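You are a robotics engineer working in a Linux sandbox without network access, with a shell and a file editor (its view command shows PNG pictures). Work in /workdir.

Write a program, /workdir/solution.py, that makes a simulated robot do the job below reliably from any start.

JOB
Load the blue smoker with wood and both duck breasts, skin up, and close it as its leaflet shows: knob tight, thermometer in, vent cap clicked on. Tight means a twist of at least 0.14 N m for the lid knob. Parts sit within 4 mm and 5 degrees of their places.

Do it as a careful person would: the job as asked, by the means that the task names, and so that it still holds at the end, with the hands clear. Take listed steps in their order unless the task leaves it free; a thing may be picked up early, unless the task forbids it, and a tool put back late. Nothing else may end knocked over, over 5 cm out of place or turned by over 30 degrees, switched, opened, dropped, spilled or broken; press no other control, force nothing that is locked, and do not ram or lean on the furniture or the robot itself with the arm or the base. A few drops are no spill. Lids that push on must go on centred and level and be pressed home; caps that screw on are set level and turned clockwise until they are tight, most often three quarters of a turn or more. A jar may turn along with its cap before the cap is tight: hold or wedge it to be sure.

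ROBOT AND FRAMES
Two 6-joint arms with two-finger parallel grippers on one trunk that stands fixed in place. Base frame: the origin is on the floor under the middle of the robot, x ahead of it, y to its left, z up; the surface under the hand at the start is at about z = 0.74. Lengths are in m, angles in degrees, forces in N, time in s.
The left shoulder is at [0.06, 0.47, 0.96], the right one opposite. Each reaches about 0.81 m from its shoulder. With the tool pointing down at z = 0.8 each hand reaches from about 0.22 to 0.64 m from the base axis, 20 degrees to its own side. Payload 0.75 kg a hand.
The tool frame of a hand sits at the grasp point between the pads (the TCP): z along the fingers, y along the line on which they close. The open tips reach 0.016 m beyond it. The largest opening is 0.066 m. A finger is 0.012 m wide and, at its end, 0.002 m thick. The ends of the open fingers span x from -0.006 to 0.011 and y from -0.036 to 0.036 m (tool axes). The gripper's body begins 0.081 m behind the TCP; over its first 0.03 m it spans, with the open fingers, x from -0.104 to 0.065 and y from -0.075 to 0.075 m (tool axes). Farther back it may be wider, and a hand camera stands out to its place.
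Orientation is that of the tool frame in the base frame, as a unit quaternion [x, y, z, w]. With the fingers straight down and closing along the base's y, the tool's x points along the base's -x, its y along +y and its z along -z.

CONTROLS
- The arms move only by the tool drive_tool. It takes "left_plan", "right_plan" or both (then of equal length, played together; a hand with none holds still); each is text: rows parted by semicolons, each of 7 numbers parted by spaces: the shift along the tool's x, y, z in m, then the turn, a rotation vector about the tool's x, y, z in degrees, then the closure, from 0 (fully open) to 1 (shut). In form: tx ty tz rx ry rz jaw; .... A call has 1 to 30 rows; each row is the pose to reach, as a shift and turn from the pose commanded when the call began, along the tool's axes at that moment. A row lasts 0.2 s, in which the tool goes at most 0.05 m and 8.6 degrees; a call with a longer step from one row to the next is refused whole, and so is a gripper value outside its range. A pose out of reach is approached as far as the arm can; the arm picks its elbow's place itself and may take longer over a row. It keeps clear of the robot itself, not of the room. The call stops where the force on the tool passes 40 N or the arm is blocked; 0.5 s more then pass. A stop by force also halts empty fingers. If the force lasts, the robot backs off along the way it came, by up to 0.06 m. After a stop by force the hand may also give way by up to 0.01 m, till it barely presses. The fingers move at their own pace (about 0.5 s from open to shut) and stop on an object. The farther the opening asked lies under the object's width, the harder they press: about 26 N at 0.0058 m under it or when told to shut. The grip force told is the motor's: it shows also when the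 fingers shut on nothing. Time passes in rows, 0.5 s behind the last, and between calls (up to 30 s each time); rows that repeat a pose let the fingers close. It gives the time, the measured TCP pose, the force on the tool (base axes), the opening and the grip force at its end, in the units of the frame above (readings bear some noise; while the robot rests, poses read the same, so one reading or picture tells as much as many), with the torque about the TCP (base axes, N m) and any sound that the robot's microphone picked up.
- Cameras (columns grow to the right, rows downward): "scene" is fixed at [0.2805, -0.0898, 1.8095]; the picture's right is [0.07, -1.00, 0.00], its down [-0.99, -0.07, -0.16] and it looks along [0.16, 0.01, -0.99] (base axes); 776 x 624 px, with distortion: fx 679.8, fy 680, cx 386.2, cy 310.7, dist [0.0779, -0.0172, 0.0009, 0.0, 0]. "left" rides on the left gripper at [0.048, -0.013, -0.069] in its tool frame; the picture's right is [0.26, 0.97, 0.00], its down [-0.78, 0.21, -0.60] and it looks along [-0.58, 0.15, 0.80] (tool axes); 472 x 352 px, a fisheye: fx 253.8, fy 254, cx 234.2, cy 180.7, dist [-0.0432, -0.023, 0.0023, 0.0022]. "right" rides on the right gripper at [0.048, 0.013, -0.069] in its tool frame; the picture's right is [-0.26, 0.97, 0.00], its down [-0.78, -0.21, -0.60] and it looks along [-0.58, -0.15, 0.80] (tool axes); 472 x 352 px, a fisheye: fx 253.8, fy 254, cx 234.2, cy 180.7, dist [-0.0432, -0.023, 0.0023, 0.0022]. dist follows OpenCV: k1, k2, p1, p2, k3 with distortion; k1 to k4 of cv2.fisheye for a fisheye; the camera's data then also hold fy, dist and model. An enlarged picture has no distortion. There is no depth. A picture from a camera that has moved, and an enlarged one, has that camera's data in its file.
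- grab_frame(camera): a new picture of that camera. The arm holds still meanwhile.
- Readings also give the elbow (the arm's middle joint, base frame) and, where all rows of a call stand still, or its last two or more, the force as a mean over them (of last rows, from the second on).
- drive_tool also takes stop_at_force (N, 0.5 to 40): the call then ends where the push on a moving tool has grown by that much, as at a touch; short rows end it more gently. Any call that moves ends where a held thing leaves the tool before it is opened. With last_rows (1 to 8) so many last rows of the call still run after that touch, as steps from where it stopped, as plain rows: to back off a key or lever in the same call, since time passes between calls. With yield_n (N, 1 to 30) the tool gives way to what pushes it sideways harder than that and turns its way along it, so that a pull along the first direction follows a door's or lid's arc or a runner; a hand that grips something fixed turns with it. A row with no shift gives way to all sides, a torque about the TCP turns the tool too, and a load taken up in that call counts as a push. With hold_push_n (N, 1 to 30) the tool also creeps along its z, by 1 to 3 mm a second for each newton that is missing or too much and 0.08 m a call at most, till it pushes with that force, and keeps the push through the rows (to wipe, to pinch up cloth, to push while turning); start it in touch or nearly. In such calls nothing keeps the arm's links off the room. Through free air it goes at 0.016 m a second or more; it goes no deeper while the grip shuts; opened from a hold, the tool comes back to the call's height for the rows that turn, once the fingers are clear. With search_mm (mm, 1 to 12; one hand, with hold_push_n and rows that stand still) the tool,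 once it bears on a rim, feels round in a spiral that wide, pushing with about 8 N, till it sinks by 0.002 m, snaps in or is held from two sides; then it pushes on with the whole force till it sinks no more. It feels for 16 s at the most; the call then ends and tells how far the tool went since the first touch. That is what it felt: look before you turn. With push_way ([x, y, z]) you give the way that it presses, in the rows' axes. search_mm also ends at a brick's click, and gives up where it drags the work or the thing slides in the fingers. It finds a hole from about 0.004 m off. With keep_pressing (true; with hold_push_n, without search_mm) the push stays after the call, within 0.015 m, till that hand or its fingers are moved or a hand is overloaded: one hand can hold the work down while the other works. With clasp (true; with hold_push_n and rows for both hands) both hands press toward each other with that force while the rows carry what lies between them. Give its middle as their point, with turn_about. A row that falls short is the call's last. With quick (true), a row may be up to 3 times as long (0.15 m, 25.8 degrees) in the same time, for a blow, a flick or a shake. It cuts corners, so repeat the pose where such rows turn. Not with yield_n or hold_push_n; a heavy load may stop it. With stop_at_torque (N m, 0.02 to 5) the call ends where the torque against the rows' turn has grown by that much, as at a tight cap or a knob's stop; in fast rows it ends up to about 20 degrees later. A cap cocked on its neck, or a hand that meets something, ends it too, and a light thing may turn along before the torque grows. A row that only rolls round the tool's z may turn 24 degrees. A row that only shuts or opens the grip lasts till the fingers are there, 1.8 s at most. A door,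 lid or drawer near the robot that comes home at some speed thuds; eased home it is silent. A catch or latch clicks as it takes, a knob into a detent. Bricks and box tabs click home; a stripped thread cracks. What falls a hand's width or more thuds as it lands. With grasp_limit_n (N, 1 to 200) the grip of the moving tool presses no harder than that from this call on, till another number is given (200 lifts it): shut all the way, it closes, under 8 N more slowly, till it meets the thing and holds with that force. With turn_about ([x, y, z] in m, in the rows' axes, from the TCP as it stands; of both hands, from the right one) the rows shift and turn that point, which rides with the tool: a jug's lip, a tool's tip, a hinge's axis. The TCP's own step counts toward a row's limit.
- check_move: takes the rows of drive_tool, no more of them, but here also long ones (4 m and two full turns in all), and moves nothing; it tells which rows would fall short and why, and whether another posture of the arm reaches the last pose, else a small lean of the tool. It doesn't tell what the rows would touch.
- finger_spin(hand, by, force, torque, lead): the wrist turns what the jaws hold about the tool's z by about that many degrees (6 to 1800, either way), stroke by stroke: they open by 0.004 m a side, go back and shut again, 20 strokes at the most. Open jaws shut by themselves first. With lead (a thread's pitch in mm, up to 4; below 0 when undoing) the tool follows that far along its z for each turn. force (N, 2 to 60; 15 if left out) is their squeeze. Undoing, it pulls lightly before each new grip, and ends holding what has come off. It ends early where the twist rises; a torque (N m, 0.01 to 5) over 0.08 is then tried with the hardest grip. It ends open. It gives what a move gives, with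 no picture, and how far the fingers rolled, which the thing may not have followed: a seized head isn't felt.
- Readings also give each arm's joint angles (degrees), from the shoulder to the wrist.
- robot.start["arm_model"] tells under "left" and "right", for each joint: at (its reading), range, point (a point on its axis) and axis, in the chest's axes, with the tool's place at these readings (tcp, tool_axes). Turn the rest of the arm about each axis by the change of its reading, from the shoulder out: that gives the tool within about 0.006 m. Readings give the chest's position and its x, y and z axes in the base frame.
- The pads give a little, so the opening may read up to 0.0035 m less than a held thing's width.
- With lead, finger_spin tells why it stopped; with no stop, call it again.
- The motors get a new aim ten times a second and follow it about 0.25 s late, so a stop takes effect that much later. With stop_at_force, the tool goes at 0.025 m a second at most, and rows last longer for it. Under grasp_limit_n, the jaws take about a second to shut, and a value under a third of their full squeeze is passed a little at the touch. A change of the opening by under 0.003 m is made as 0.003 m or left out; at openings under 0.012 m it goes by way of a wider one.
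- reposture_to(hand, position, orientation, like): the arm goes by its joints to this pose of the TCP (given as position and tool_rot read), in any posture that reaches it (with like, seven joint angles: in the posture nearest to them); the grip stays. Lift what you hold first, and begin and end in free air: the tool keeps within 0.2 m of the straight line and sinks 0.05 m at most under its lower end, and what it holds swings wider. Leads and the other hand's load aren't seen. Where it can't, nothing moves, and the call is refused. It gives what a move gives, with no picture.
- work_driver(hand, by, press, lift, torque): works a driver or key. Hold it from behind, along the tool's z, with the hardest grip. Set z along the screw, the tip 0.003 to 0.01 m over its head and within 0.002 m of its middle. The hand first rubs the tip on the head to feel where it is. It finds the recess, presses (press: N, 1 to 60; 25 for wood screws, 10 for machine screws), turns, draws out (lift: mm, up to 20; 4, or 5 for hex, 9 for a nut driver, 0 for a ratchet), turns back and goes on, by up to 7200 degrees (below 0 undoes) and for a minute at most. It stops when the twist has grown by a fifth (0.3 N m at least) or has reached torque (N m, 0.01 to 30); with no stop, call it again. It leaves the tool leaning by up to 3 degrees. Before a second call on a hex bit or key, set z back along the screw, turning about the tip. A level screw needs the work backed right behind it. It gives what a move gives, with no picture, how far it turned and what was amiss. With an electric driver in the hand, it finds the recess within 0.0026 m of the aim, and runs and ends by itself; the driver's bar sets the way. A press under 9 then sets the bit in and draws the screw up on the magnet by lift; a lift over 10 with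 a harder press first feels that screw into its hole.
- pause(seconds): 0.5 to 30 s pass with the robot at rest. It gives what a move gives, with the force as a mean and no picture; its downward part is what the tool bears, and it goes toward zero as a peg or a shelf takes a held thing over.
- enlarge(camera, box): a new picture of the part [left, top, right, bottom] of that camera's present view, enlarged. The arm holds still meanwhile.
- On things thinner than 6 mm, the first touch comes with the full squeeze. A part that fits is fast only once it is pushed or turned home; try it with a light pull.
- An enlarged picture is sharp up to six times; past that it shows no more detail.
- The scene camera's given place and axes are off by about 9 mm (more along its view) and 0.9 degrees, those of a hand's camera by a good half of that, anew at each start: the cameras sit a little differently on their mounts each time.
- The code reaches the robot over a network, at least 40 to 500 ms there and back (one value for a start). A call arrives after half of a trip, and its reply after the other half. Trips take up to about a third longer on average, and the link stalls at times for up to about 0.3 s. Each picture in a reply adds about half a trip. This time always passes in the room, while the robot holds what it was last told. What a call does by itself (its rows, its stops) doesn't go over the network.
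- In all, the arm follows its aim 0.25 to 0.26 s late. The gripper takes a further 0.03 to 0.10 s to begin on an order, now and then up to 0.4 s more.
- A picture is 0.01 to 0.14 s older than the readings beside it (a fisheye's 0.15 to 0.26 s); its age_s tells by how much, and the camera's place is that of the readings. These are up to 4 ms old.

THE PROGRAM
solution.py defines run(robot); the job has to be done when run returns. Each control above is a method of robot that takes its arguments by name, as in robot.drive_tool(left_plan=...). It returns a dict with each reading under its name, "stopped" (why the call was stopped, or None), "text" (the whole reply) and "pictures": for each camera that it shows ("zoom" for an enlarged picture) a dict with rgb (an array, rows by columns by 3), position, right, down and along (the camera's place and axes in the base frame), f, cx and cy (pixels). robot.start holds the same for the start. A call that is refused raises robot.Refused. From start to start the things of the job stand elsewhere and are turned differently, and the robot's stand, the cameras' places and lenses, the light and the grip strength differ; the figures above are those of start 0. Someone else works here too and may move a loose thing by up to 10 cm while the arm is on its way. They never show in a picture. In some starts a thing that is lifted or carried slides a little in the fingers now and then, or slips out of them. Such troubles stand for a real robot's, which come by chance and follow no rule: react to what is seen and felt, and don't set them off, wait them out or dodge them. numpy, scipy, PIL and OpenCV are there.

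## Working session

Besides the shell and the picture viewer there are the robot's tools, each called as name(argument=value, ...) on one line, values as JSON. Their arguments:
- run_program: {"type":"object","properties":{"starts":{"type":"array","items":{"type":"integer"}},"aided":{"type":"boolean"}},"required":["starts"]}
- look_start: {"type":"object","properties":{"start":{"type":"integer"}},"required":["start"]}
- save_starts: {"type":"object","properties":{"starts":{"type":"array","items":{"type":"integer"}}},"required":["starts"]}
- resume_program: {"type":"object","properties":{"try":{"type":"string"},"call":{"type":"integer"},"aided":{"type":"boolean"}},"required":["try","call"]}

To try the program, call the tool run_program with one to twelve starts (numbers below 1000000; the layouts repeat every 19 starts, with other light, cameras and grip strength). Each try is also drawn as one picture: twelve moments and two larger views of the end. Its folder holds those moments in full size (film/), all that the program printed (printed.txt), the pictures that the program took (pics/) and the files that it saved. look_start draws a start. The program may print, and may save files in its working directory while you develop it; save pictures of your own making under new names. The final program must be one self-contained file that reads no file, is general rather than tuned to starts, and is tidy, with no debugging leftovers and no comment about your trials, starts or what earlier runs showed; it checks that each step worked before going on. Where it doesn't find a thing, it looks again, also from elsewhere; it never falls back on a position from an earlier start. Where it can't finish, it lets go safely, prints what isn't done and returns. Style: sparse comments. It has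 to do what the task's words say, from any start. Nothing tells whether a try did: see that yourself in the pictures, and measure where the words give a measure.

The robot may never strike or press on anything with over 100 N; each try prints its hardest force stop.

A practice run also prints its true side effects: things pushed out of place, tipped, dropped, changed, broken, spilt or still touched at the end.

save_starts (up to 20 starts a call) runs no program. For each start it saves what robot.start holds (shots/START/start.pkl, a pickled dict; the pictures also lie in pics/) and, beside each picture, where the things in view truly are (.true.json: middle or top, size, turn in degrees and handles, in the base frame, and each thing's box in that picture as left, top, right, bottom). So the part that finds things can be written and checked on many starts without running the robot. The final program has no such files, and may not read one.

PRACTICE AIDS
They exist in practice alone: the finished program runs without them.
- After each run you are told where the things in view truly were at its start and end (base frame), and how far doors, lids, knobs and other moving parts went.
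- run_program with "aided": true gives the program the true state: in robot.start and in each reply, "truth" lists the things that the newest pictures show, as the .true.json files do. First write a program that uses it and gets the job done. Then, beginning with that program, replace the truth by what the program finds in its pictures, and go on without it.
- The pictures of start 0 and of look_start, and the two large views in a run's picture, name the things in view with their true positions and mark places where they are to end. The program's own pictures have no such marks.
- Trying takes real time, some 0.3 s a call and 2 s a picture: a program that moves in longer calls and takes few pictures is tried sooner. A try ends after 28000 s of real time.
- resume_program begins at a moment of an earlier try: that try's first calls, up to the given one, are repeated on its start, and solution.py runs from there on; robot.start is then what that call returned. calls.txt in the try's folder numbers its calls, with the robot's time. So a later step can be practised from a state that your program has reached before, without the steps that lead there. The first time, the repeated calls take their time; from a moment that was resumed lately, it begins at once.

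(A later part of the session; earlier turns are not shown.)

```bash
cd /workdir; cat src/k_job.py src/z_run.py; cat dev/devpre.py dev/main_a.py
```

```text
# ---------------------------------------------------------------- making room

TURNS = {"block": (0, 180), "guard": (0, 180), "grid": (0, 180), "knob": range(0, 360, 45), "cap": range(0, 360, 45)}


def seats(slot):
    sort, _, y, z = slot
    return [flat(0, y, yaw, z) for yaw in TURNS.get(sort, (0,))]


class Bench(Hands):
    """The pan is too heavy to lift and too far off to load, so it is slid nearer through a cleared lane."""

    bench = None

    def choose_bench(self):
        pan = self.things["pan"].place()
        board, grid = (apply(thing.place(), thing.kind.wire)[:, 1] for thing in map(self.things.get, ("board", "grid")))
        start = pan[1, 3]
        y = min(np.clip(grid.max() + 86, 0, 25), board.min() - 84)
        if y - 45 < start < y + 7 and start > -130:
            y = start
        self.bench = flat(305, y, -90)

    def lane(self):
        (x, start), y = self.things["pan"].place()[:2, 3], self.bench[1, 3]
        return Body([box((x - 112, x + 112), (min(y - 80, start), max(y + 76, start + 1)), (TABLE, TABLE + 62)),
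                     box((182, max(x, 415)), (y - 80, y + 76), (TABLE, TABLE + 62))]), np.eye(4)

    def delivery(self, thing, spot, layout):
        """What it will cost to bring a thing, or what it bears, from a spot into the smoker."""
        cost, smoker = 0, [(PLATFORM, np.eye(4)), (KINDS["pan"], self.bench)]
        for part in self.things.values():
            slots = [slot for slot in SLOTS if slot[0] == part.sort]
            if slots and part.rides(thing):
                base = raised(self.bench, 55 * (slots[0][1] == "lid"))
                plan = plan_move(self.arms, part.sort, spot @ inv(thing.place()) @ part.place(),
                                 [base @ goal for goal in seats(slots[0])[:3]], layout + smoker, smoker)
                cost += plan[0] if plan else np.inf
        return cost

    def spots(self, thing, layout, rather_not=()):
        """Free spots on the table near the robot with what they cost, the best first."""
        here, found = thing.place(), []
        yaws = {"guard": (0, -90, 90, 180), "stand": (-90,), "grid": (-90, 90)}.get(thing.sort, (yaw_of(here),))
        for x, y, yaw in itertools.product(range(215, 440, 15), range(-500, 460, 15), yaws):
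            spot = flat(x, y, yaw)
            outline = apply(spot, thing.kind.wire)
            cost = norm((spot - here)[:2, 3]) / 100 + abs(wrap(yaw - yaw_of(here))) / 90
            if outline[:, 0].min() > 200 and self.is_bare(outline):
                gap = min(body.gap_to(apply(inv(T), outline), 40) for body, T in layout)
                if gap > 12:
                    cost += sum(3 * (body.gap_to(apply(inv(T), outline), 40) < 22) for body, T in rather_not)
                    found.append((cost + ((40 - gap) / 14) ** 2, spot))
        return sorted(found, key=lambda item: item[0])

    def plan_aside(self, thing, keep_free, movable=(), reserve=False):
        """The best plan to set a thing aside so that it can be fetched later, or None."""
        layout, best, limit = self.layout(thing, *movable), None, 40
        loose = [(other.kind, other.place()) for other in movable
                 if clearance(other.kind, other.place(), keep_free) > 12]
        for cost, spot in self.spots(thing, layout + keep_free, loose):
            if cost >= limit:
                break
            if clearance(thing.kind, spot, layout + keep_free) < 12:
                continue
            plan = plan_move(self.arms, thing.sort, None if reserve else thing.place(), [spot], layout, layout,
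                             limit - cost)
            if plan:
                cost += plan[0] + self.delivery(thing, spot, layout)
                if cost < limit:
                    best, limit = plan, cost - 1.5
        return best

    def clear_lane(self):
        """Takes the next thing out of the pan's way; tells whether there was one."""
        pan, guard, grid = (self.things[name] for name in ("pan", "guard", "grid"))
        small = [thing for thing in self.known() if thing.sort in ("stand", "block", "knob") and not thing.parent]
        keep_free = [self.lane()]
        in_lane = [thing for thing in small + [grid, guard] if not thing.parent
                   and clearance(thing.kind, thing.place(), keep_free) < (-3 if thing is grid else 10)]
        if guard in in_lane:
            plan = self.plan_aside(guard, keep_free, small, True)
            if plan:
                keep_free.append((guard.kind, plan[3]))
        for thing in small + in_lane:
            if thing in in_lane or clearance(thing.kind, thing.place(), keep_free) < 10:
                plan = self.plan_aside(thing, keep_free[:1] if thing is guard else keep_free)
                if thing is guard and thing.place()[0, 3] > 500 and (not plan or plan[0] > 9):
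                    self.drag(thing, BAR_ENDS, nudge(thing.place(), np.r_[-130, np.zeros(5)]))
                elif plan:
                    self.set_aside(thing, plan)
                else:
                    raise Trouble(f"there is no room for the {thing.sort}")
                return True
        for thing in small:
            if self.delivery(thing, thing.place(), self.layout(thing, pan)) == np.inf:
                plan = self.plan_aside(thing, keep_free)
                if plan:
                    self.set_aside(thing, plan)
                    return True
        return False

    def fetch_pan(self):
        """Does the next step of bringing the pan to where the hands can load it; tells whether there was one."""
        pan = self.things["pan"]
        (x, y), far = pan.place()[:2, 3], pan.place()[0, 3] > 450
        if far or self.bench is None:
            self.choose_bench()
        goal = self.bench
        if x < goal[0, 3] + 20 and abs(y - goal[1, 3]) < 25 and abs(wrap(yaw_of(pan.place()) + 90)) < 15:
            return False
        if not self.clear_lane():
            if abs(y - goal[1, 3]) > (7 if far else 20):
                board, slant = self.things["board"], 0.15 * abs(y - goal[1, 3])
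                nearest = min(x, apply(board.place(), board.kind.wire)[:, 0].max() + 118) if far else goal[0, 3]
                self.drag(pan, LONG_WALLS, flat(np.clip(nearest, x - slant, x + slant), goal[1, 3], -90))
            else:
                self.drag(pan, SHORT_WALLS[52 if self.things["grid"].slot else 42], goal)
        return True


# ---------------------------------------------------------------- the job

class Job(Bench):
    tight = snapped = False
    latest = None

    def open_slots(self):
        return [slot for slot in SLOTS if all(thing.slot != slot for thing in self.things.values())]

    def load(self, slot):
        """Brings the part that is easiest to fetch into a slot, or first to where a hand can fetch it."""
        bearer = self.things[slot[1]]
        parts = [thing for thing in self.known() if thing.sort == slot[0] and not thing.slot]
        parts = [thing for thing in parts if thing.parent is bearer] or parts
        plans = [(plan_move(self.arms, thing.sort, thing.place(), [bearer.place() @ goal for goal in seats(slot)],
                            self.layout(thing), self.layout(thing)), thing) for thing in parts]
        plans = [(plan, thing) for plan, thing in plans if plan]
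        if not plans:
            for thing in parts:
                thing = self.things[thing.blocks[-1]] if thing.parent is not bearer else thing
                plan = self.plan_aside(thing, [])
                if plan:
                    return self.set_aside(thing, plan)
            raise Trouble(f"no hand can bring the {slot[0]}")
        (_, arm, hold, goal), thing = min(plans, key=lambda item: item[0][0])
        goal = inv(bearer.place()) @ goal
        self.grasp(arm, thing, hold)
        self.put(arm, bearer, goal)
        thing.slot, thing.tries, self.latest = slot, thing.tries + 1, thing.sort
        if thing.sort == "lid":  # it hides the pan, so it stands for the whole smoker from here on
            thing.rest(None, TABLE + slot[3], 1, 0.5)
            bearer.attach(thing, flat(0, 0, 0, -slot[3]), [0.7, 0.7, 0.2, 0.1, 0.1, 0.4])

    def inspect(self):
        """Measures the parts last put in; one that is off its place has to be put in again."""
        root = self.things[self.things["pan"].blocks[-1]]
        parts = [thing for thing in self.known() if thing.sort == self.latest and thing.slot and thing is not root]
        shot = self.zoom(apply(root.place(), root.kind.wire), 25)
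        self.belief.blur(root.name, [1.5, 1.5, 0, 0, 0, 0.7])
        self.locate(shot, self.scene_camera, ["scene"], root, 0.3)
        for thing in parts:
            self.belief.blur(thing.name, [2, 2, 0, 0, 0, 1.5])
            seen = self.locate(shot, self.scene_camera, ["scene"], thing, 0.4)
            T = self.belief[thing.name]
            shift, spin = np.hypot(T[0, 3], T[1, 3] - thing.slot[2]), abs(wrap(yaw_of(T), 180)) * (thing.sort not in ROUND)
            trace("INSPECT", thing.name, round(seen, 2), T[:3, 3], round(shift, 1), round(spin, 1)); audit(self, thing, thing.parent)  # DEV
            if not seen or shift > min(3.6, 2.3 + 0.3 * thing.tries) or spin > min(4.5, 2.9 + 0.4 * thing.tries):
                print(f"The {thing.sort} is {shift:.1f} mm and {spin:.1f} degrees off its place.")
                thing.slot = None
                if not seen:
                    thing.lose()
        keep(shot)  # DEV

    def tighten(self):
        """Runs the knob down in long strokes, then turns it on in small steps until the twist is enough."""
        knob = self.things["knob"]
        knob.attach(knob.parent, flat(0, 0, 0, 42), [0.3, 0.3, 1.5, 0.2, 0.2, 1])
        arm, hold = plan_touch(self.arms, knob, HOLDS["knob"], self.layout(knob))
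        self.enclose(arm, knob, hold)
        for _ in range(9):
            arm.roll(-150 - arm.q[5], 20)
            self.grip(arm, knob)
            if not arm.roll(280, 10, stop_at_torque=0.1):
                trace("STROKE stop", arm.q[5], arm.twist())  # DEV
                for _ in range(15):
                    arm.roll(1.5, 2)
                    trace("  twist", round(arm.q[5], 1), round(arm.twist(), 2))  # DEV
                    if arm.twist() > 0.27:
                        self.tight = True
                        break
            for _ in range(14 * self.tight):  # DEV
                arm.roll(3, 4); trace("  twist+", round(arm.q[5], 1), round(arm.q[5] - arm.aim[5], 2), round(arm.twist(), 2))  # DEV
                if arm.twist() > 0.6: break  # DEV
            arm.open(hold.opening)
            if self.tight:
                knob.rest(knob.parent, 40, 0.3, 1)
                return self.rise(arm, 930)
        raise Trouble("the knob does not get tight")

    def snap(self):
        """Presses the cap home with the shut fingers."""
        cap = self.things["cap"]
        arm, hold = plan_touch(self.arms, cap, CAP_TOP, self.layout(cap))
        aim = self.approach(arm, cap, hold)
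        arm.shut(200)
        arm.go(aim(5), 8)
        arm.settle(aim(5))
        arm.creep(aim(), learn=False)
        arm.clicked = False
        for force in (10, 16, 23, 30):
            arm.press(force)
            self.snapped = arm.clicked
            if self.snapped:
                cap.rest(cap.parent, 40, 0.3, 1)
                return self.rise(arm, 930)
        raise Trouble("the cap does not click on")

    def step(self):
        """Looks at the table and does what is next; tells whether there was anything to do."""
        self.survey()
        if self.latest:
            self.inspect()
        slots = self.open_slots()
        save_state(self, slots[:1])  # DEV
        if not self.things["lid"].slot and self.fetch_pan():
            return True
        if self.things["knob"].slot and not self.tight:
            self.tighten()
        elif self.things["cap"].slot and not self.snapped:
            self.snap()
        elif slots:
            self.load(slots[0])
        else:
            return False
        return True

    def left_to_do(self):
        return ([f"put in the {slot[0]}" for slot in self.open_slots()]
                + ["tighten the knob"] * (not self.tight) + ["click the cap on"] * (not self.snapped))


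def do_job(job):
    troubles = (Trouble, job.robot.Refused)
    failures = 0
    for _ in range(70):
        try:
            if not job.step():
                break
        except troubles as trouble:
            print(f"Setback: {trouble}.")
            trace("!!!", trouble)  # DEV
            failures += 1
            for arm in job.arms:
                if arm.hold and not arm.parked:
                    arm.hold.cost += 1.5
                with suppress(*troubles):
                    job.free_hand(arm)
            if failures > 5:
                break
    with suppress(*troubles):
        job.park_arms()
    print("Not done: " + ", ".join(job.left_to_do()) + "." if job.left_to_do() else "The smoker is loaded and closed.")


def run(robot):
    do_job(Job(robot))
import pickle, time, os
np.set_printoptions(precision=1, suppress=True, linewidth=200)
DBG = []; _N = [0]; _TRUTH = []; _T0 = time.time()
NAMES={'smoker pan':'pan','cherry wood block':'block','drip guard':'guard','wire smoker grid':'grid','cured duck breast':'duck','smoker lid':'lid','lid thermometer':'thermometer','lid knob':'knob','vent cap':'cap','thermometer stand':'stand','narrow meat board':'board'}
_CALLS = [0]; _JOB = [None]
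def trace(*a):
    with open('trace.txt', 'a') as f: print(_CALLS[0], *a, file=f)
def brief(r):
    t = r['text'].split('\n'); i = [k for k, l in enumerate(t) if l.startswith('chest axes')]
    return ' | '.join(l for l in (t[i[0] + 1:] if i else t) if not l.startswith(('truth', 'stops so far')))[:400]
def mark(shot):
    _N[0] += 1; shot.n = _N[0]; return _N[0]
def keep(shot):
    if shot is None: return
    pickle.dump(dict(lens=shot.lens, T=shot.T, free=np.packbits(shot.free), dbg=[(u, w) for s, u, w in DBG if s is shot], truth=list(_TRUTH), state={t.name: (t.sort, t.place(), t.parent and t.parent.name) for t in _JOB[0].things.values()}, arms=[(a.q, a.width, a.place()) for a in _JOB[0].arms]), open('shot%03d.pkl' % shot.n, 'wb')); DBG.clear()
def tpose(t): return flat(t['centre'][0]*1000, t['centre'][1]*1000, t['yaw'], t['foot_top_z'][0]*1000)
def true_of(thing):
    c = [t for t in _TRUTH if NAMES.get(t['name']) == thing.sort]
    return min(c, key=lambda t: norm(np.array(t['centre'][:2]) * 1000 - thing.place()[:2, 3])) if c else None
def audit(world, thing, other):
    mid = lambda t: apply(t.place(), [0, 0, t.kind.size[2] / 2])
    a = true_of(thing); b = true_of(other) if isinstance(other, Thing) else None
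    if not a: return
    e = mid(thing) - np.array(a['centre']) * 1000; dy = yaw_of(thing.place()) - a['yaw']; rel = ''
    if b:
        e = e - (mid(other) - np.array(b['centre']) * 1000); dy -= yaw_of(other.place()) - b['yaw']
        rel = 'true rel %s yaw %.1f' % (rz(-b['yaw']) @ (np.array(a['centre']) - b['centre']) * 1000 + [0, 0, (other.kind.size[2] - thing.kind.size[2]) / 2], wrap(a['yaw'] - b['yaw']))
    trace('  AUDIT', thing.name, 'vs', other.name if b else 'world', 'err', e, 'yaw %.1f' % wrap(dy, 180), 'tilt est %.1f true' % tilt_of(thing.place()), a['tilt'], rel)
class Spy:
    def __init__(s, robot): s.robot = robot; s.start = robot.start; s.Refused = robot.Refused; _TRUTH[:] = robot.start.get('truth', [])
    def __getattr__(s, name):
        def call(**k):
            r = getattr(s.robot, name)(**k); _CALLS[0] += 1
            if 'truth' in r and r.get('pictures'): _TRUTH[:] = r['truth']
            return r
        return call
def seed_truth(job, truth, noise=0):
    count = {}
    for t in truth:
        sort = NAMES.get(t['name'])
        if not sort: continue
        count[sort] = count.get(sort, 0) + 1
        name = f'{sort} {count[sort]}' if sort in ('block', 'duck') else sort
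        th = job.things[name]; th.attach(None, tpose(t), [1.5, 1.5, .3, .1, .1, 1.5])
    if not job.things['board'].found:
        a, b = (job.things[f'duck {k}'].place() for k in (1, 2)); m = (a + b)[:3, 3] / 2; d = (a - b)[:2, 3] * np.sign(b[1, 3] - a[1, 3])
        th = job.things['board']; th.attach(None, flat(m[0], m[1], np.degrees(np.arctan2(d[1], d[0]))), [1.5, 1.5, .3, .1, .1, 1.5])
    for n in ('cap', 'thermometer'):
        th = job.things[n]; th.rest(job.things['stand'], th.place()[2, 3] - TABLE, .7, 1)
def save_state(job, tag):
    d = dict(calls=_CALLS[0], belief=job.belief.__dict__, things=[(t.name, {k: v for k, v in t.__dict__.items() if k not in ('belief', 'kind', 'parent', 'origin')}, t.parent and t.parent.name) for t in job.things.values()],
             arms=[{k: (v and v.name if k == 'held' else v) for k, v in a.__dict__.items() if k not in ('robot', 'belief', 'reply', 'hold')} for a in job.arms],
             job={k: v for k, v in job.__dict__.items() if isinstance(v, (np.ndarray, float, int, str))}, lens=job.overview.lens)
    pickle.dump(d, open('state%03d.pkl' % _CALLS[0], 'wb')); trace('STATE', tag)
def load_state(cls, robot, run, call):
    import glob
    d = pickle.load(open(glob.glob('/workdir/runs/%s*/state%03d.pkl' % (run, call))[0], 'rb'))
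    robot.start = dict(robot.start, pictures={'scene': d['lens']}); job = cls(robot); job.belief.__dict__.update(d['belief']); job.__dict__.update(d['job']); _CALLS[0] = d['calls']
    for n, v, _ in d['things']: job.things[n].__dict__.update(v)
    every = job.things | {a.name: a for a in job.arms}
    for n, _, p in d['things']: job.things[n].parent = every.get(p)
    for a, v in zip(job.arms, d['arms']): a.__dict__.update(v); a.held = every.get(a.held); a.reply = robot.start
    return job

def run(robot):
    robot=Spy(robot)
    j=_JOB[0]=load_state(Job,robot,*RESUME) if RESUME else Job(robot)
    do_job(j); trace('END real',round(time.time()-_T0),'cpu',round(time.process_time()))
```

```bash
cd /workdir; ls runs | tail -8; ls runs/030_start40 | grep -v -E 'shot|state'; cat dev/sv.py; cat dev/lib.py; cat dev/lay.py; cat dev/dry.py
```

```text
026_start3
027_start3
028_start0
028_start1
029_start2
029_start4
030_start24
030_start40
calls.txt
film
film.png
moves.pkl
pics
printed.txt
solution.py
trace.txt
# sv.py RUN k n1 n2 ... : overlay of the fits of shots
from lib import *
def load(run,n):
    d=pickle.load(open(glob.glob(f'/workdir/runs/{run}*/shot{n:03d}.pkl')[0],'rb')); s=Shot(d['lens']); s.T=d['T']; s.d=d; s.free0=s.free.copy(); s.free=np.unpackbits(d["free"])[:s.free.size].reshape(s.free.shape); return s
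if __name__=='__main__':
    ims=[]
    for a in sys.argv[3:]:
        n,*b=a.split(':'); s=load(sys.argv[1],int(n)); k=float(sys.argv[2])
        im=show(s,[(s,u,w) for u,w in s.d['dbg']],k)
        if b: l,t,r,bt=[int(int(v)*k) for v in b[0].split(',')]; im=im[t:bt,l:r]
        ims.append(label(im,n))
    pack(ims)
import glob,pickle,sys,json
DBG=[]
for _f in sorted(glob.glob('/workdir/src/[a-y]_*.py')): exec(compile(open(_f).read(),_f,'exec'))
np.set_printoptions(precision=2,suppress=True,linewidth=170)
NAMES={'smoker pan':'pan','cherry wood block':'block','drip guard':'guard','wire smoker grid':'grid','cured duck breast':'duck','smoker lid':'lid','lid thermometer':'thermometer','lid knob':'knob','vent cap':'cap','thermometer stand':'stand','narrow meat board':'board'}
def tpose(t): return flat(t['centre'][0]*1000,t['centre'][1]*1000,t['yaw'],t['foot_top_z'][0]*1000)
def readT(r,h): return pose(np.array(r[h+'_position'])*1000,Rotation.from_quat(r[h+'_tool_rot']).as_matrix())
def readq(r,h):
    side=1 if h=='left' else -1
    q=np.array(r[h+'_joint angles'])[[0,1,3,4,5,6]]*[-side,1,1,-side,1,-side]
    J=jacobian(side,q)/.04; e=between(fk(side,q),readT(r,h))/.04
    return q+np.linalg.solve(J.T@J+np.eye(6)/.035**2,J.T@e)
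def show(shot,dbg=(),k=1,gamma=.65,mask=False,crop=0):
    im=(255*(shot.lens['rgb'][:,:,::-1]/255)**gamma).astype('u1')
    if mask: im[shot.free==0]=im[shot.free==0]//2+np.array([60,0,60],'u1')
    im=cv2.resize(im,None,fx=k,fy=k,interpolation=cv2.INTER_CUBIC if k>1 else cv2.INTER_AREA); U=[]
    for s,u,w in dbg:
        if s is not shot: continue
        U.append(u)
        for x,a in zip(u,w): cv2.circle(im,(int((x[0]+.5)*k*8-4),int((x[1]+.5)*k*8-4)),8,(0,255,0) if a>.3 else (0,0,255),-1,cv2.LINE_AA,3)
    if crop and U:
        U=np.vstack(U)*k; lo=np.maximum(0,U.min(0)-crop).astype(int); hi=(U.max(0)+crop).astype(int); im=im[lo[1]:hi[1],lo[0]:hi[0]]
    return im
def pack(ims,W=1500,out='/workdir/dev/v.png'):
    rows=[];cur=[]
    for i in ims:
        if cur and sum(x.shape[1]+4 for x in cur)+i.shape[1]>W: rows.append(cur);cur=[]
        cur.append(i)
    rows.append(cur); o=[]
    for r in rows:
        H=max(x.shape[0] for x in r); o.append(np.hstack([np.pad(x,((0,H+4-x.shape[0]),(0,4),(0,0))) for x in r]))
    W=max(m.shape[1] for m in o); cv2.imwrite(out,np.vstack([np.pad(m,((0,0),(0,W-m.shape[1]),(0,0))) for m in o]))
def label(im,t):
    im=np.ascontiguousarray(im); cv2.putText(im,t,(3,13),0,.45,(0,0,0),3); cv2.putText(im,t,(3,13),0,.45,(0,255,255),1); return im
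exec(open('/workdir/dev/devpre.py').read())
VERB=[0]
def trace(*a):
    if VERB[0]: print(*a)
def keep(shot): pass
World.focus=None
class R: pass
def start_world(st,cls=None):
    r=R(); r.start=pickle.load(open(f'/workdir/shots/{st}/start.pkl','rb')); return (cls or World)(r)
import json,glob
def truth(s):
    T=[]
    for c in ('scene','left','right'):
        for t in json.load(open(f'/workdir/shots/{s}/pics/000_{c}.true.json'))['things']:
            if not any(u['name']==t['name'] and u['centre']==t['centre'] for u in T): T.append(t)
    return T
if __name__=='__main__':
    names=set()
    for s in range(19):
        T=truth(s)
        short={'smoker pan':'pan','cherry wood block':'blk','drip guard':'grd','wire smoker grid':'grid','cured duck breast':'duck','smoker lid':'lid','lid thermometer':'th','lid knob':'knob','vent cap':'cap','thermometer stand':'stand','narrow meat board':'board'}
        print(s,' '.join(f"{short[t['name']]}({t['centre'][0]*1000:.0f},{t['centre'][1]*1000:.0f},{t['yaw']:.0f})" for t in T if t['name'] in short and short[t['name']] not in('stand','board')), 'z',T[0]['foot_top_z'][0])
        for t in T: names.add((t['name'],tuple(t['size']),tuple(t['foot_top_z']),tuple(k for k in t if k not in ('name','centre','size','yaw','tilt','foot_top_z','box'))))
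    for n in sorted(names): print(n)
# planner dry run on the 19 layouts
from lib import *
from lay import truth
class Dry(Job):
    def is_bare(s,o): return o[:,1].max()<s.edge-10 and not ((o[:,0]>405)&(o[:,1]<s.py-375)).any() and o[:,1].min()>s.ymin
    def set_aside(s,t,plan):
        c,arm,hold,goal=plan; s.out.append(f"{t.name}>{arm.name[0]}{hold.note[:3]}({goal[0,3]:.0f},{goal[1,3]:.0f},{yaw_of(goal):.0f})c{c:.0f}"); t.attach(None,goal,[1]*6)
    def drag(s,t,ch,goal):
        p=plan_drag(s.arms,t,ch,goal,s.layout(t))
        if not p: raise Trouble('drag '+t.name)
        arm,hold,end=p; s.out.append(f"drag {t.name} {arm.name[0]}{hold.note[:3]}({end[0,3]:.0f},{end[1,3]:.0f})"); t.attach(None,end,[1]*6)
    def grasp(s,arm,t,hold): s.g=t,hold
    def put(s,arm,b,goal):
        t,hold=s.g; s.out.append(f"{t.name[:2]}:{arm.name[0]}{hold.note[1:3]}{ik(arm.side,t.place()@hold.T)[2]:.0f}/{ik(arm.side,b.place()@goal@hold.T)[2]:.0f}"); t.attach(b,goal,[1]*6)
def dry(st,shake=None):
    r=R(); r.start=pickle.load(open(f'/workdir/shots/{st}/start.pkl','rb')); j=Dry(r); seed_truth(j,truth(st)); j.out=[]; t0=time.time()
    j.edge=j.things['lid'].place()[1,3]+85; j.py=j.things['pan'].place()[1,3]; j.ymin=-300 if st==6 else -600
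    if shake: shake(j)
    try:
        for _ in range(16):
            if not j.fetch_pan(): break
        else: raise Trouble('loop')
        for _ in range(16):
            if j.open_slots(): j.load(j.open_slots()[0])
    except Trouble as e: j.out.append('!!! '+str(e))
    print(st,'%.0fs'%(time.time()-t0),' '.join(j.out).replace(', ',','),flush=True)
if __name__=='__main__':
    for st in (map(int,sys.argv[1:]) if sys.argv[1:] else range(19)): dry(st)
```

```bash
cd /workdir; for d in runs/029* runs/030_start40; do echo == $d; awk '/GRASP guard/{f=1} /GRASP (grid|block|knob|pan)/{f=0} f' $d/trace.txt | grep -E "GRASP|AUDIT|zoom|fit guard|fit pan|REST|INSPECT" | sed -E 's/([0-9]\.[0-9])[0-9]+/\1/g; s/ +/ /g; s/ sd .*//; s/tilt est.*true rel/rel/' | cut -c1-120 | tail -42; done
```

```text
== runs/029_start2
392 AUDIT guard vs pan err [ 0.2 -0.3 -0.4] yaw 0.4 rel [ 0. 2. 10.5] yaw 0.0
396 fit guard ok 0.8 57 [ 0. -0.1 0.1 -0.2 -0.1 0.1]
396 fit pan ok 0.8 30 [ 0. -0.3 -0. -0. -0. 0. ]
396 AUDIT guard vs pan err [ 0.7 -0.3 -0.2] yaw 0.2 rel [-2. 0. 11.5] yaw 0.0
397 zoom #130
397 fit guard ok 0.9 30 [ 0.2 0.1 0. -0. 0.1 -0.1]
397 AUDIT guard vs pan err [ 0.9 -0.3 -0.2] yaw 0.2 rel [-2. 0. 11.5] yaw 0.0
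401 fit guard ok 0.9 59 [ 0. -0.1 0. -0. -0.1 0. ]
401 fit pan ok 0.9 29 [ 0. 0.1 -0.1 0. -0. -0. ]
401 AUDIT guard vs pan err [ 0.2 0.2 -0.6] yaw 1.0 rel [3. 0.9 8.5] yaw -1.0
402 zoom #132
402 fit guard ok 0.9 29 [ 0. -0.1 -0.2 0. 0. -0. ]
402 AUDIT guard vs pan err [ 0.2 0.1 -0.6] yaw 0.9 rel [3. 0.9 8.5] yaw -1.0
404 REST guard 4.1
405 fit guard ok 0.8 57 [ 0. -0. 0. -0.1 -0. 0. ]
405 fit pan ok 0.8 27 [-0. -0.2 -0.1 -0. -0. -0. ]
405 AUDIT guard vs pan err [ 0.9 -0.2 0. ] yaw 0.2 rel [-3. 0.1 7.5] yaw 0.0
406 zoom #134
406 fit guard ok 0.9 31 [ 0. -0.1 -0.3 0. 0. -0.1]
406 AUDIT guard vs pan err [ 0.9 -0.3 0. ] yaw 0.2 rel [-3. 0.1 7.5] yaw 0.0
411 fit guard ok 0.8 59 [-0. -0. 0. -0.1 0. 0. ]
411 fit pan ok 0.8 28 [-0. 0.1 0.2 0. -0. -0. ]
411 AUDIT guard vs pan err [ 0.7 -0.2 -0.2] yaw 0.1 rel [-0. -1. 9.5] yaw 0.0
412 zoom #136
412 fit guard ok 0.9 31 [ 0.2 -0. -0.1 -0. 0. -0. ]
412 AUDIT guard vs pan err [ 0.8 -0.2 -0.2] yaw 0.1 rel [-0. -1. 9.5] yaw 0.0
415 REST guard 1.7
416 fit guard ok 0.8 58 [-0. -0. -0. -0. -0. 0.]
416 fit pan ok 0.9 25 [-0.1 -0.1 -0.1 -0. 0. -0. ]
416 AUDIT guard vs pan err [ 1.4 -0.1 -0.4] yaw 0.9 rel [-2. 0. 5.5] yaw -1.0
417 zoom #138
417 fit guard ok 0.9 32 [-0.1 -0.1 -0.3 0. -0. -0. ]
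417 AUDIT guard vs pan err [ 1.3 -0.1 -0.4] yaw 0.9 rel [-2. 0. 5.5] yaw -1.0
421 fit pan ok 0.8 51 [-0.3 0.1 -0.1 0. -0. 0. ]
421 fit guard ok 0.8 72 [ 1.4 -0.9 0.6 0.1 -0. 0.1]
421 AUDIT guard vs pan err [ 1.8 -0.8 -0. ] yaw 1.0 rel [-2. 1. 3.5] yaw -1.0
424 fit pan BAD 0.7 128 [-0.6 0. -0.3 -0. -0. 0.1]
425 zoom #141
425 fit pan ok 0.9 157 [0.2 0.2 3. 0. 0. 0. ]
425 fit guard ok 0.9 149 [-1.4 -0.1 0.9 0. 0. -0.1]
425 INSPECT guard 0.9 [-1.2 1.5 3.5] 1.9 0.1
425 AUDIT guard vs pan err [ 0.4 -0.8 -0. ] yaw 0.9 rel [-2. 1. 3.5] yaw -1.0
== runs/029_start4
518 fit pan ok 0.9 65 [-1.8 -0.2 0.4 -0. 0.2 0.1]
518 fit guard ok 0.7 78 [-0.1 -0.3 0.7 -0. 0. 0. ]
520 fit pan ok 0.9 50 [ 0.1 0.2 -0.3 0. -0. -0. ]
520 fit guard ok 0.8 75 [ 0.6 0.1 0. 0. -0.1 -0.1]
522 fit guard ok 0.9 79 [ 0.8 -0.1 -0.4 -0. -0.1 -0. ]
527 fit guard ok 0.8 72 [ 0.3 -0.1 -0.4 -0. -0.1 0.1]
527 AUDIT guard vs world err [1.6 0.6 0. ] yaw -0.1 tilt est 0.2 true 0 
530 fit guard ok 0.8 46 [ 0.3 0. -0.3 -0.1 -0.2 0. ]
534 fit guard ok 0.8 50 [-0.2 0.1 -0.2 0.2 0.2 -0. ]
534 fit pan BAD 0.0 0 [0. 0. 0. 0. 0. 0.]
534 fit pan BAD 0.0 0 [0. 0. 0. 0. 0. 0.]
534 AUDIT guard vs pan err [ 1.5 -0.3 -0.6] yaw -0.1 rel [ 1. -1. 76.5] yaw 0.0
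535 zoom #169
535 fit guard ok 0.9 27 [-1.1 -0.3 0.6 0. -0.1 -0. ]
535 AUDIT guard vs pan err [ 0.5 -0.7 -0.4] yaw -0.1 rel [ 1. -1. 76.5] yaw 0.0
538 fit guard ok 0.8 48 [ 0.1 -0.1 -0.1 -0.2 -0.1 0.1]
538 fit pan ok 0.8 23 [ 0.1 -0.9 -0.3 -0.1 -0. 0.1]
538 AUDIT guard vs pan err [ 0.6 -0.1 -0.8] yaw -0.0 rel [-1. -1. 11.5] yaw 0.0
539 zoom #171
539 fit guard ok 0.9 34 [ 0.4 0.1 -0.2 -0. 0. -0.1]
539 AUDIT guard vs pan err [ 0.9 -0. -0.9] yaw -0.1 rel [-1. -1. 11.5] yaw 0.0
543 fit guard ok 0.9 49 [ 0.1 -0. -0. -0.1 0. 0.1]
543 fit pan ok 0.9 27 [ 0.1 0.2 0. 0. -0. 0. ]
543 AUDIT guard vs pan err [ 1. 0.1 -0.7] yaw 0.1 rel [-0. -1. 11.5] yaw 0.0
544 zoom #173
544 fit guard ok 0.9 35 [-0.1 -0.4 -0.5 0. -0. -0. ]
544 AUDIT guard vs pan err [ 0.9 0. -0.7] yaw 0.1 rel [-0. -1. 11.5] yaw 0.0
547 REST guard 0.0
548 fit guard ok 0.9 51 [ 0.1 -0.1 -0. -0.2 -0.2 0. ]
548 fit pan ok 0.9 22 [ 0.1 0.1 0.1 0. -0.1 0. ]
548 AUDIT guard vs pan err [ 0.6 0. -0.2] yaw -0.0 rel [-0. -1. 3.5] yaw 0.0
549 zoom #175
549 fit guard ok 0.9 34 [ 0. -0. -0.2 -0. -0. -0.1]
549 AUDIT guard vs pan err [ 0.6 0. -0.2] yaw -0.1 rel [-0. -1. 3.5] yaw 0.0
553 fit guard ok 0.8 65 [ 0.5 0.1 0.4 -0. -0.1 -0.1]
553 AUDIT guard vs pan err [ 1.1 0.1 -0.1] yaw -0.2 rel [-0. -1. 3.5] yaw 0.0
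556 fit pan BAD 0.7 128 [-0.4 -0.3 -0.6 0. -0. 0. ]
557 zoom #178
557 fit pan ok 0.9 157 [ 0.2 0.3 2.1 -0. 0. -0.1]
557 fit guard ok 0.8 141 [-0.4 -0.2 -0.3 -0. -0. 0.2]
557 INSPECT guard 0.8 [ 0. -0.3 3.4] 0.3 0.0
557 AUDIT guard vs pan err [ 0.7 -0. -0.1] yaw 0.0 rel [-0. -1. 3.5] yaw 0.0
== runs/030_start40
425 fit guard BAD 0.1 6 [-0.1 -0.1 0.1 0. 0. -0. ]
425 fit guard BAD 0.1 6 [ 0. -0.1 -0.5 0. 3.3 0. ]
438 fit pan BAD 0.5 86 [-0.3 1.7 0.3 -0. -0. 0.1]
439 zoom #142
439 fit pan ok 0.5 98 [-0.1 0. 0.3 -0. -0. 0.1]
440 zoom #143
440 fit guard ok 0.7 71 [-3.8 -1.6 0.1 0. 0. -1.6]
441 zoom #144
441 fit pan ok 0.5 96 [-0. -0. 0.2 0. -0. 0. ]
441 fit pan ok 0.5 96 [-0. -0. 0.2 0. -0. 0. ]
441 GRASP guard right (270, 0, 0, 10) [308.2 -15.6 743.2]
444 fit pan ok 0.8 84 [-2.8 1. 0.6 0.1 0.4 0. ]
444 fit guard BAD 0.0 9 [ 0.1 0.2 -0. -0. 0. 0.2]
446 fit pan BAD 0.5 35 [-0.1 -0.4 1.2 -0. -0. 0. ]
446 fit guard BAD 0.2 17 [ 0. -6.1 -0.1 0.1 0. -0.5]
446 fit guard BAD 0.1 20 [-0.2 -9. 0.2 -0.1 -0. -0.7]
449 fit pan BAD 0.2 33 [-0.1 0.1 0.4 -0. -0. 0. ]
450 zoom #148
450 fit pan ok 0.5 94 [ 0.2 -0.1 0.1 0. 0. -0. ]
450 fit guard BAD 0.5 64 [-1.2 -0.4 0.2 0. -0. -0.1]
451 zoom #149
451 fit pan ok 0.6 99 [ 0.1 -0. 0.1 0. -0. -0. ]
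451 fit pan ok 0.5 98 [ 0.1 -0. 0.1 0. -0. -0. ]
451 GRASP guard right (90, 5, 0, 10) [308.1 -15.6 743.3]
454 fit pan ok 0.7 77 [-0.2 0.2 1. -0. 0.1 0.1]
454 fit guard BAD 0.1 15 [-0. -1.5 0. 0. -0. -0.5]
456 fit pan BAD 0.3 16 [-0. -0.1 0.1 -0. -0. -0. ]
456 fit guard BAD 0.1 16 [ 0. -1.1 -0. 0. 0. 0. ]
456 fit guard BAD 0.2 17 [ 0.1 -4.5 0.1 -0. 0. -0. ]
459 fit pan BAD 0.2 36 [-0. 0.1 0.4 -0. -0. 0. ]
460 zoom #153
460 fit pan ok 0.5 94 [ 0. -0. 0.1 0. 0. -0. ]
460 fit guard BAD 0.5 64 [-1.3 -0.5 0.2 0. -0. -0.1]
461 zoom #154
461 fit pan ok 0.5 95 [ 0. -0.1 0.2 0. -0. -0. ]
461 fit pan ok 0.5 98 [ 0. -0.1 0.2 0. -0. -0. ]
461 GRASP guard right (270, -5, 0, 10) [308.1 -15.6 743.3]
464 fit pan ok 0.8 83 [-2.3 0.7 0.4 0. 0.3 -0. ]
464 fit guard BAD 0.0 11 [-0. 0.7 -0. -0. 0. 0.3]
466 fit pan ok 0.5 35 [-0.2 -0.5 1.4 -0. 0. 0. ]
466 fit guard BAD 0.2 19 [-0. -5.6 -0.1 0.1 0. -0.4]
466 fit guard BAD 0.1 24 [-0. -8. 0.1 -0.1 -0. -0.5]
```

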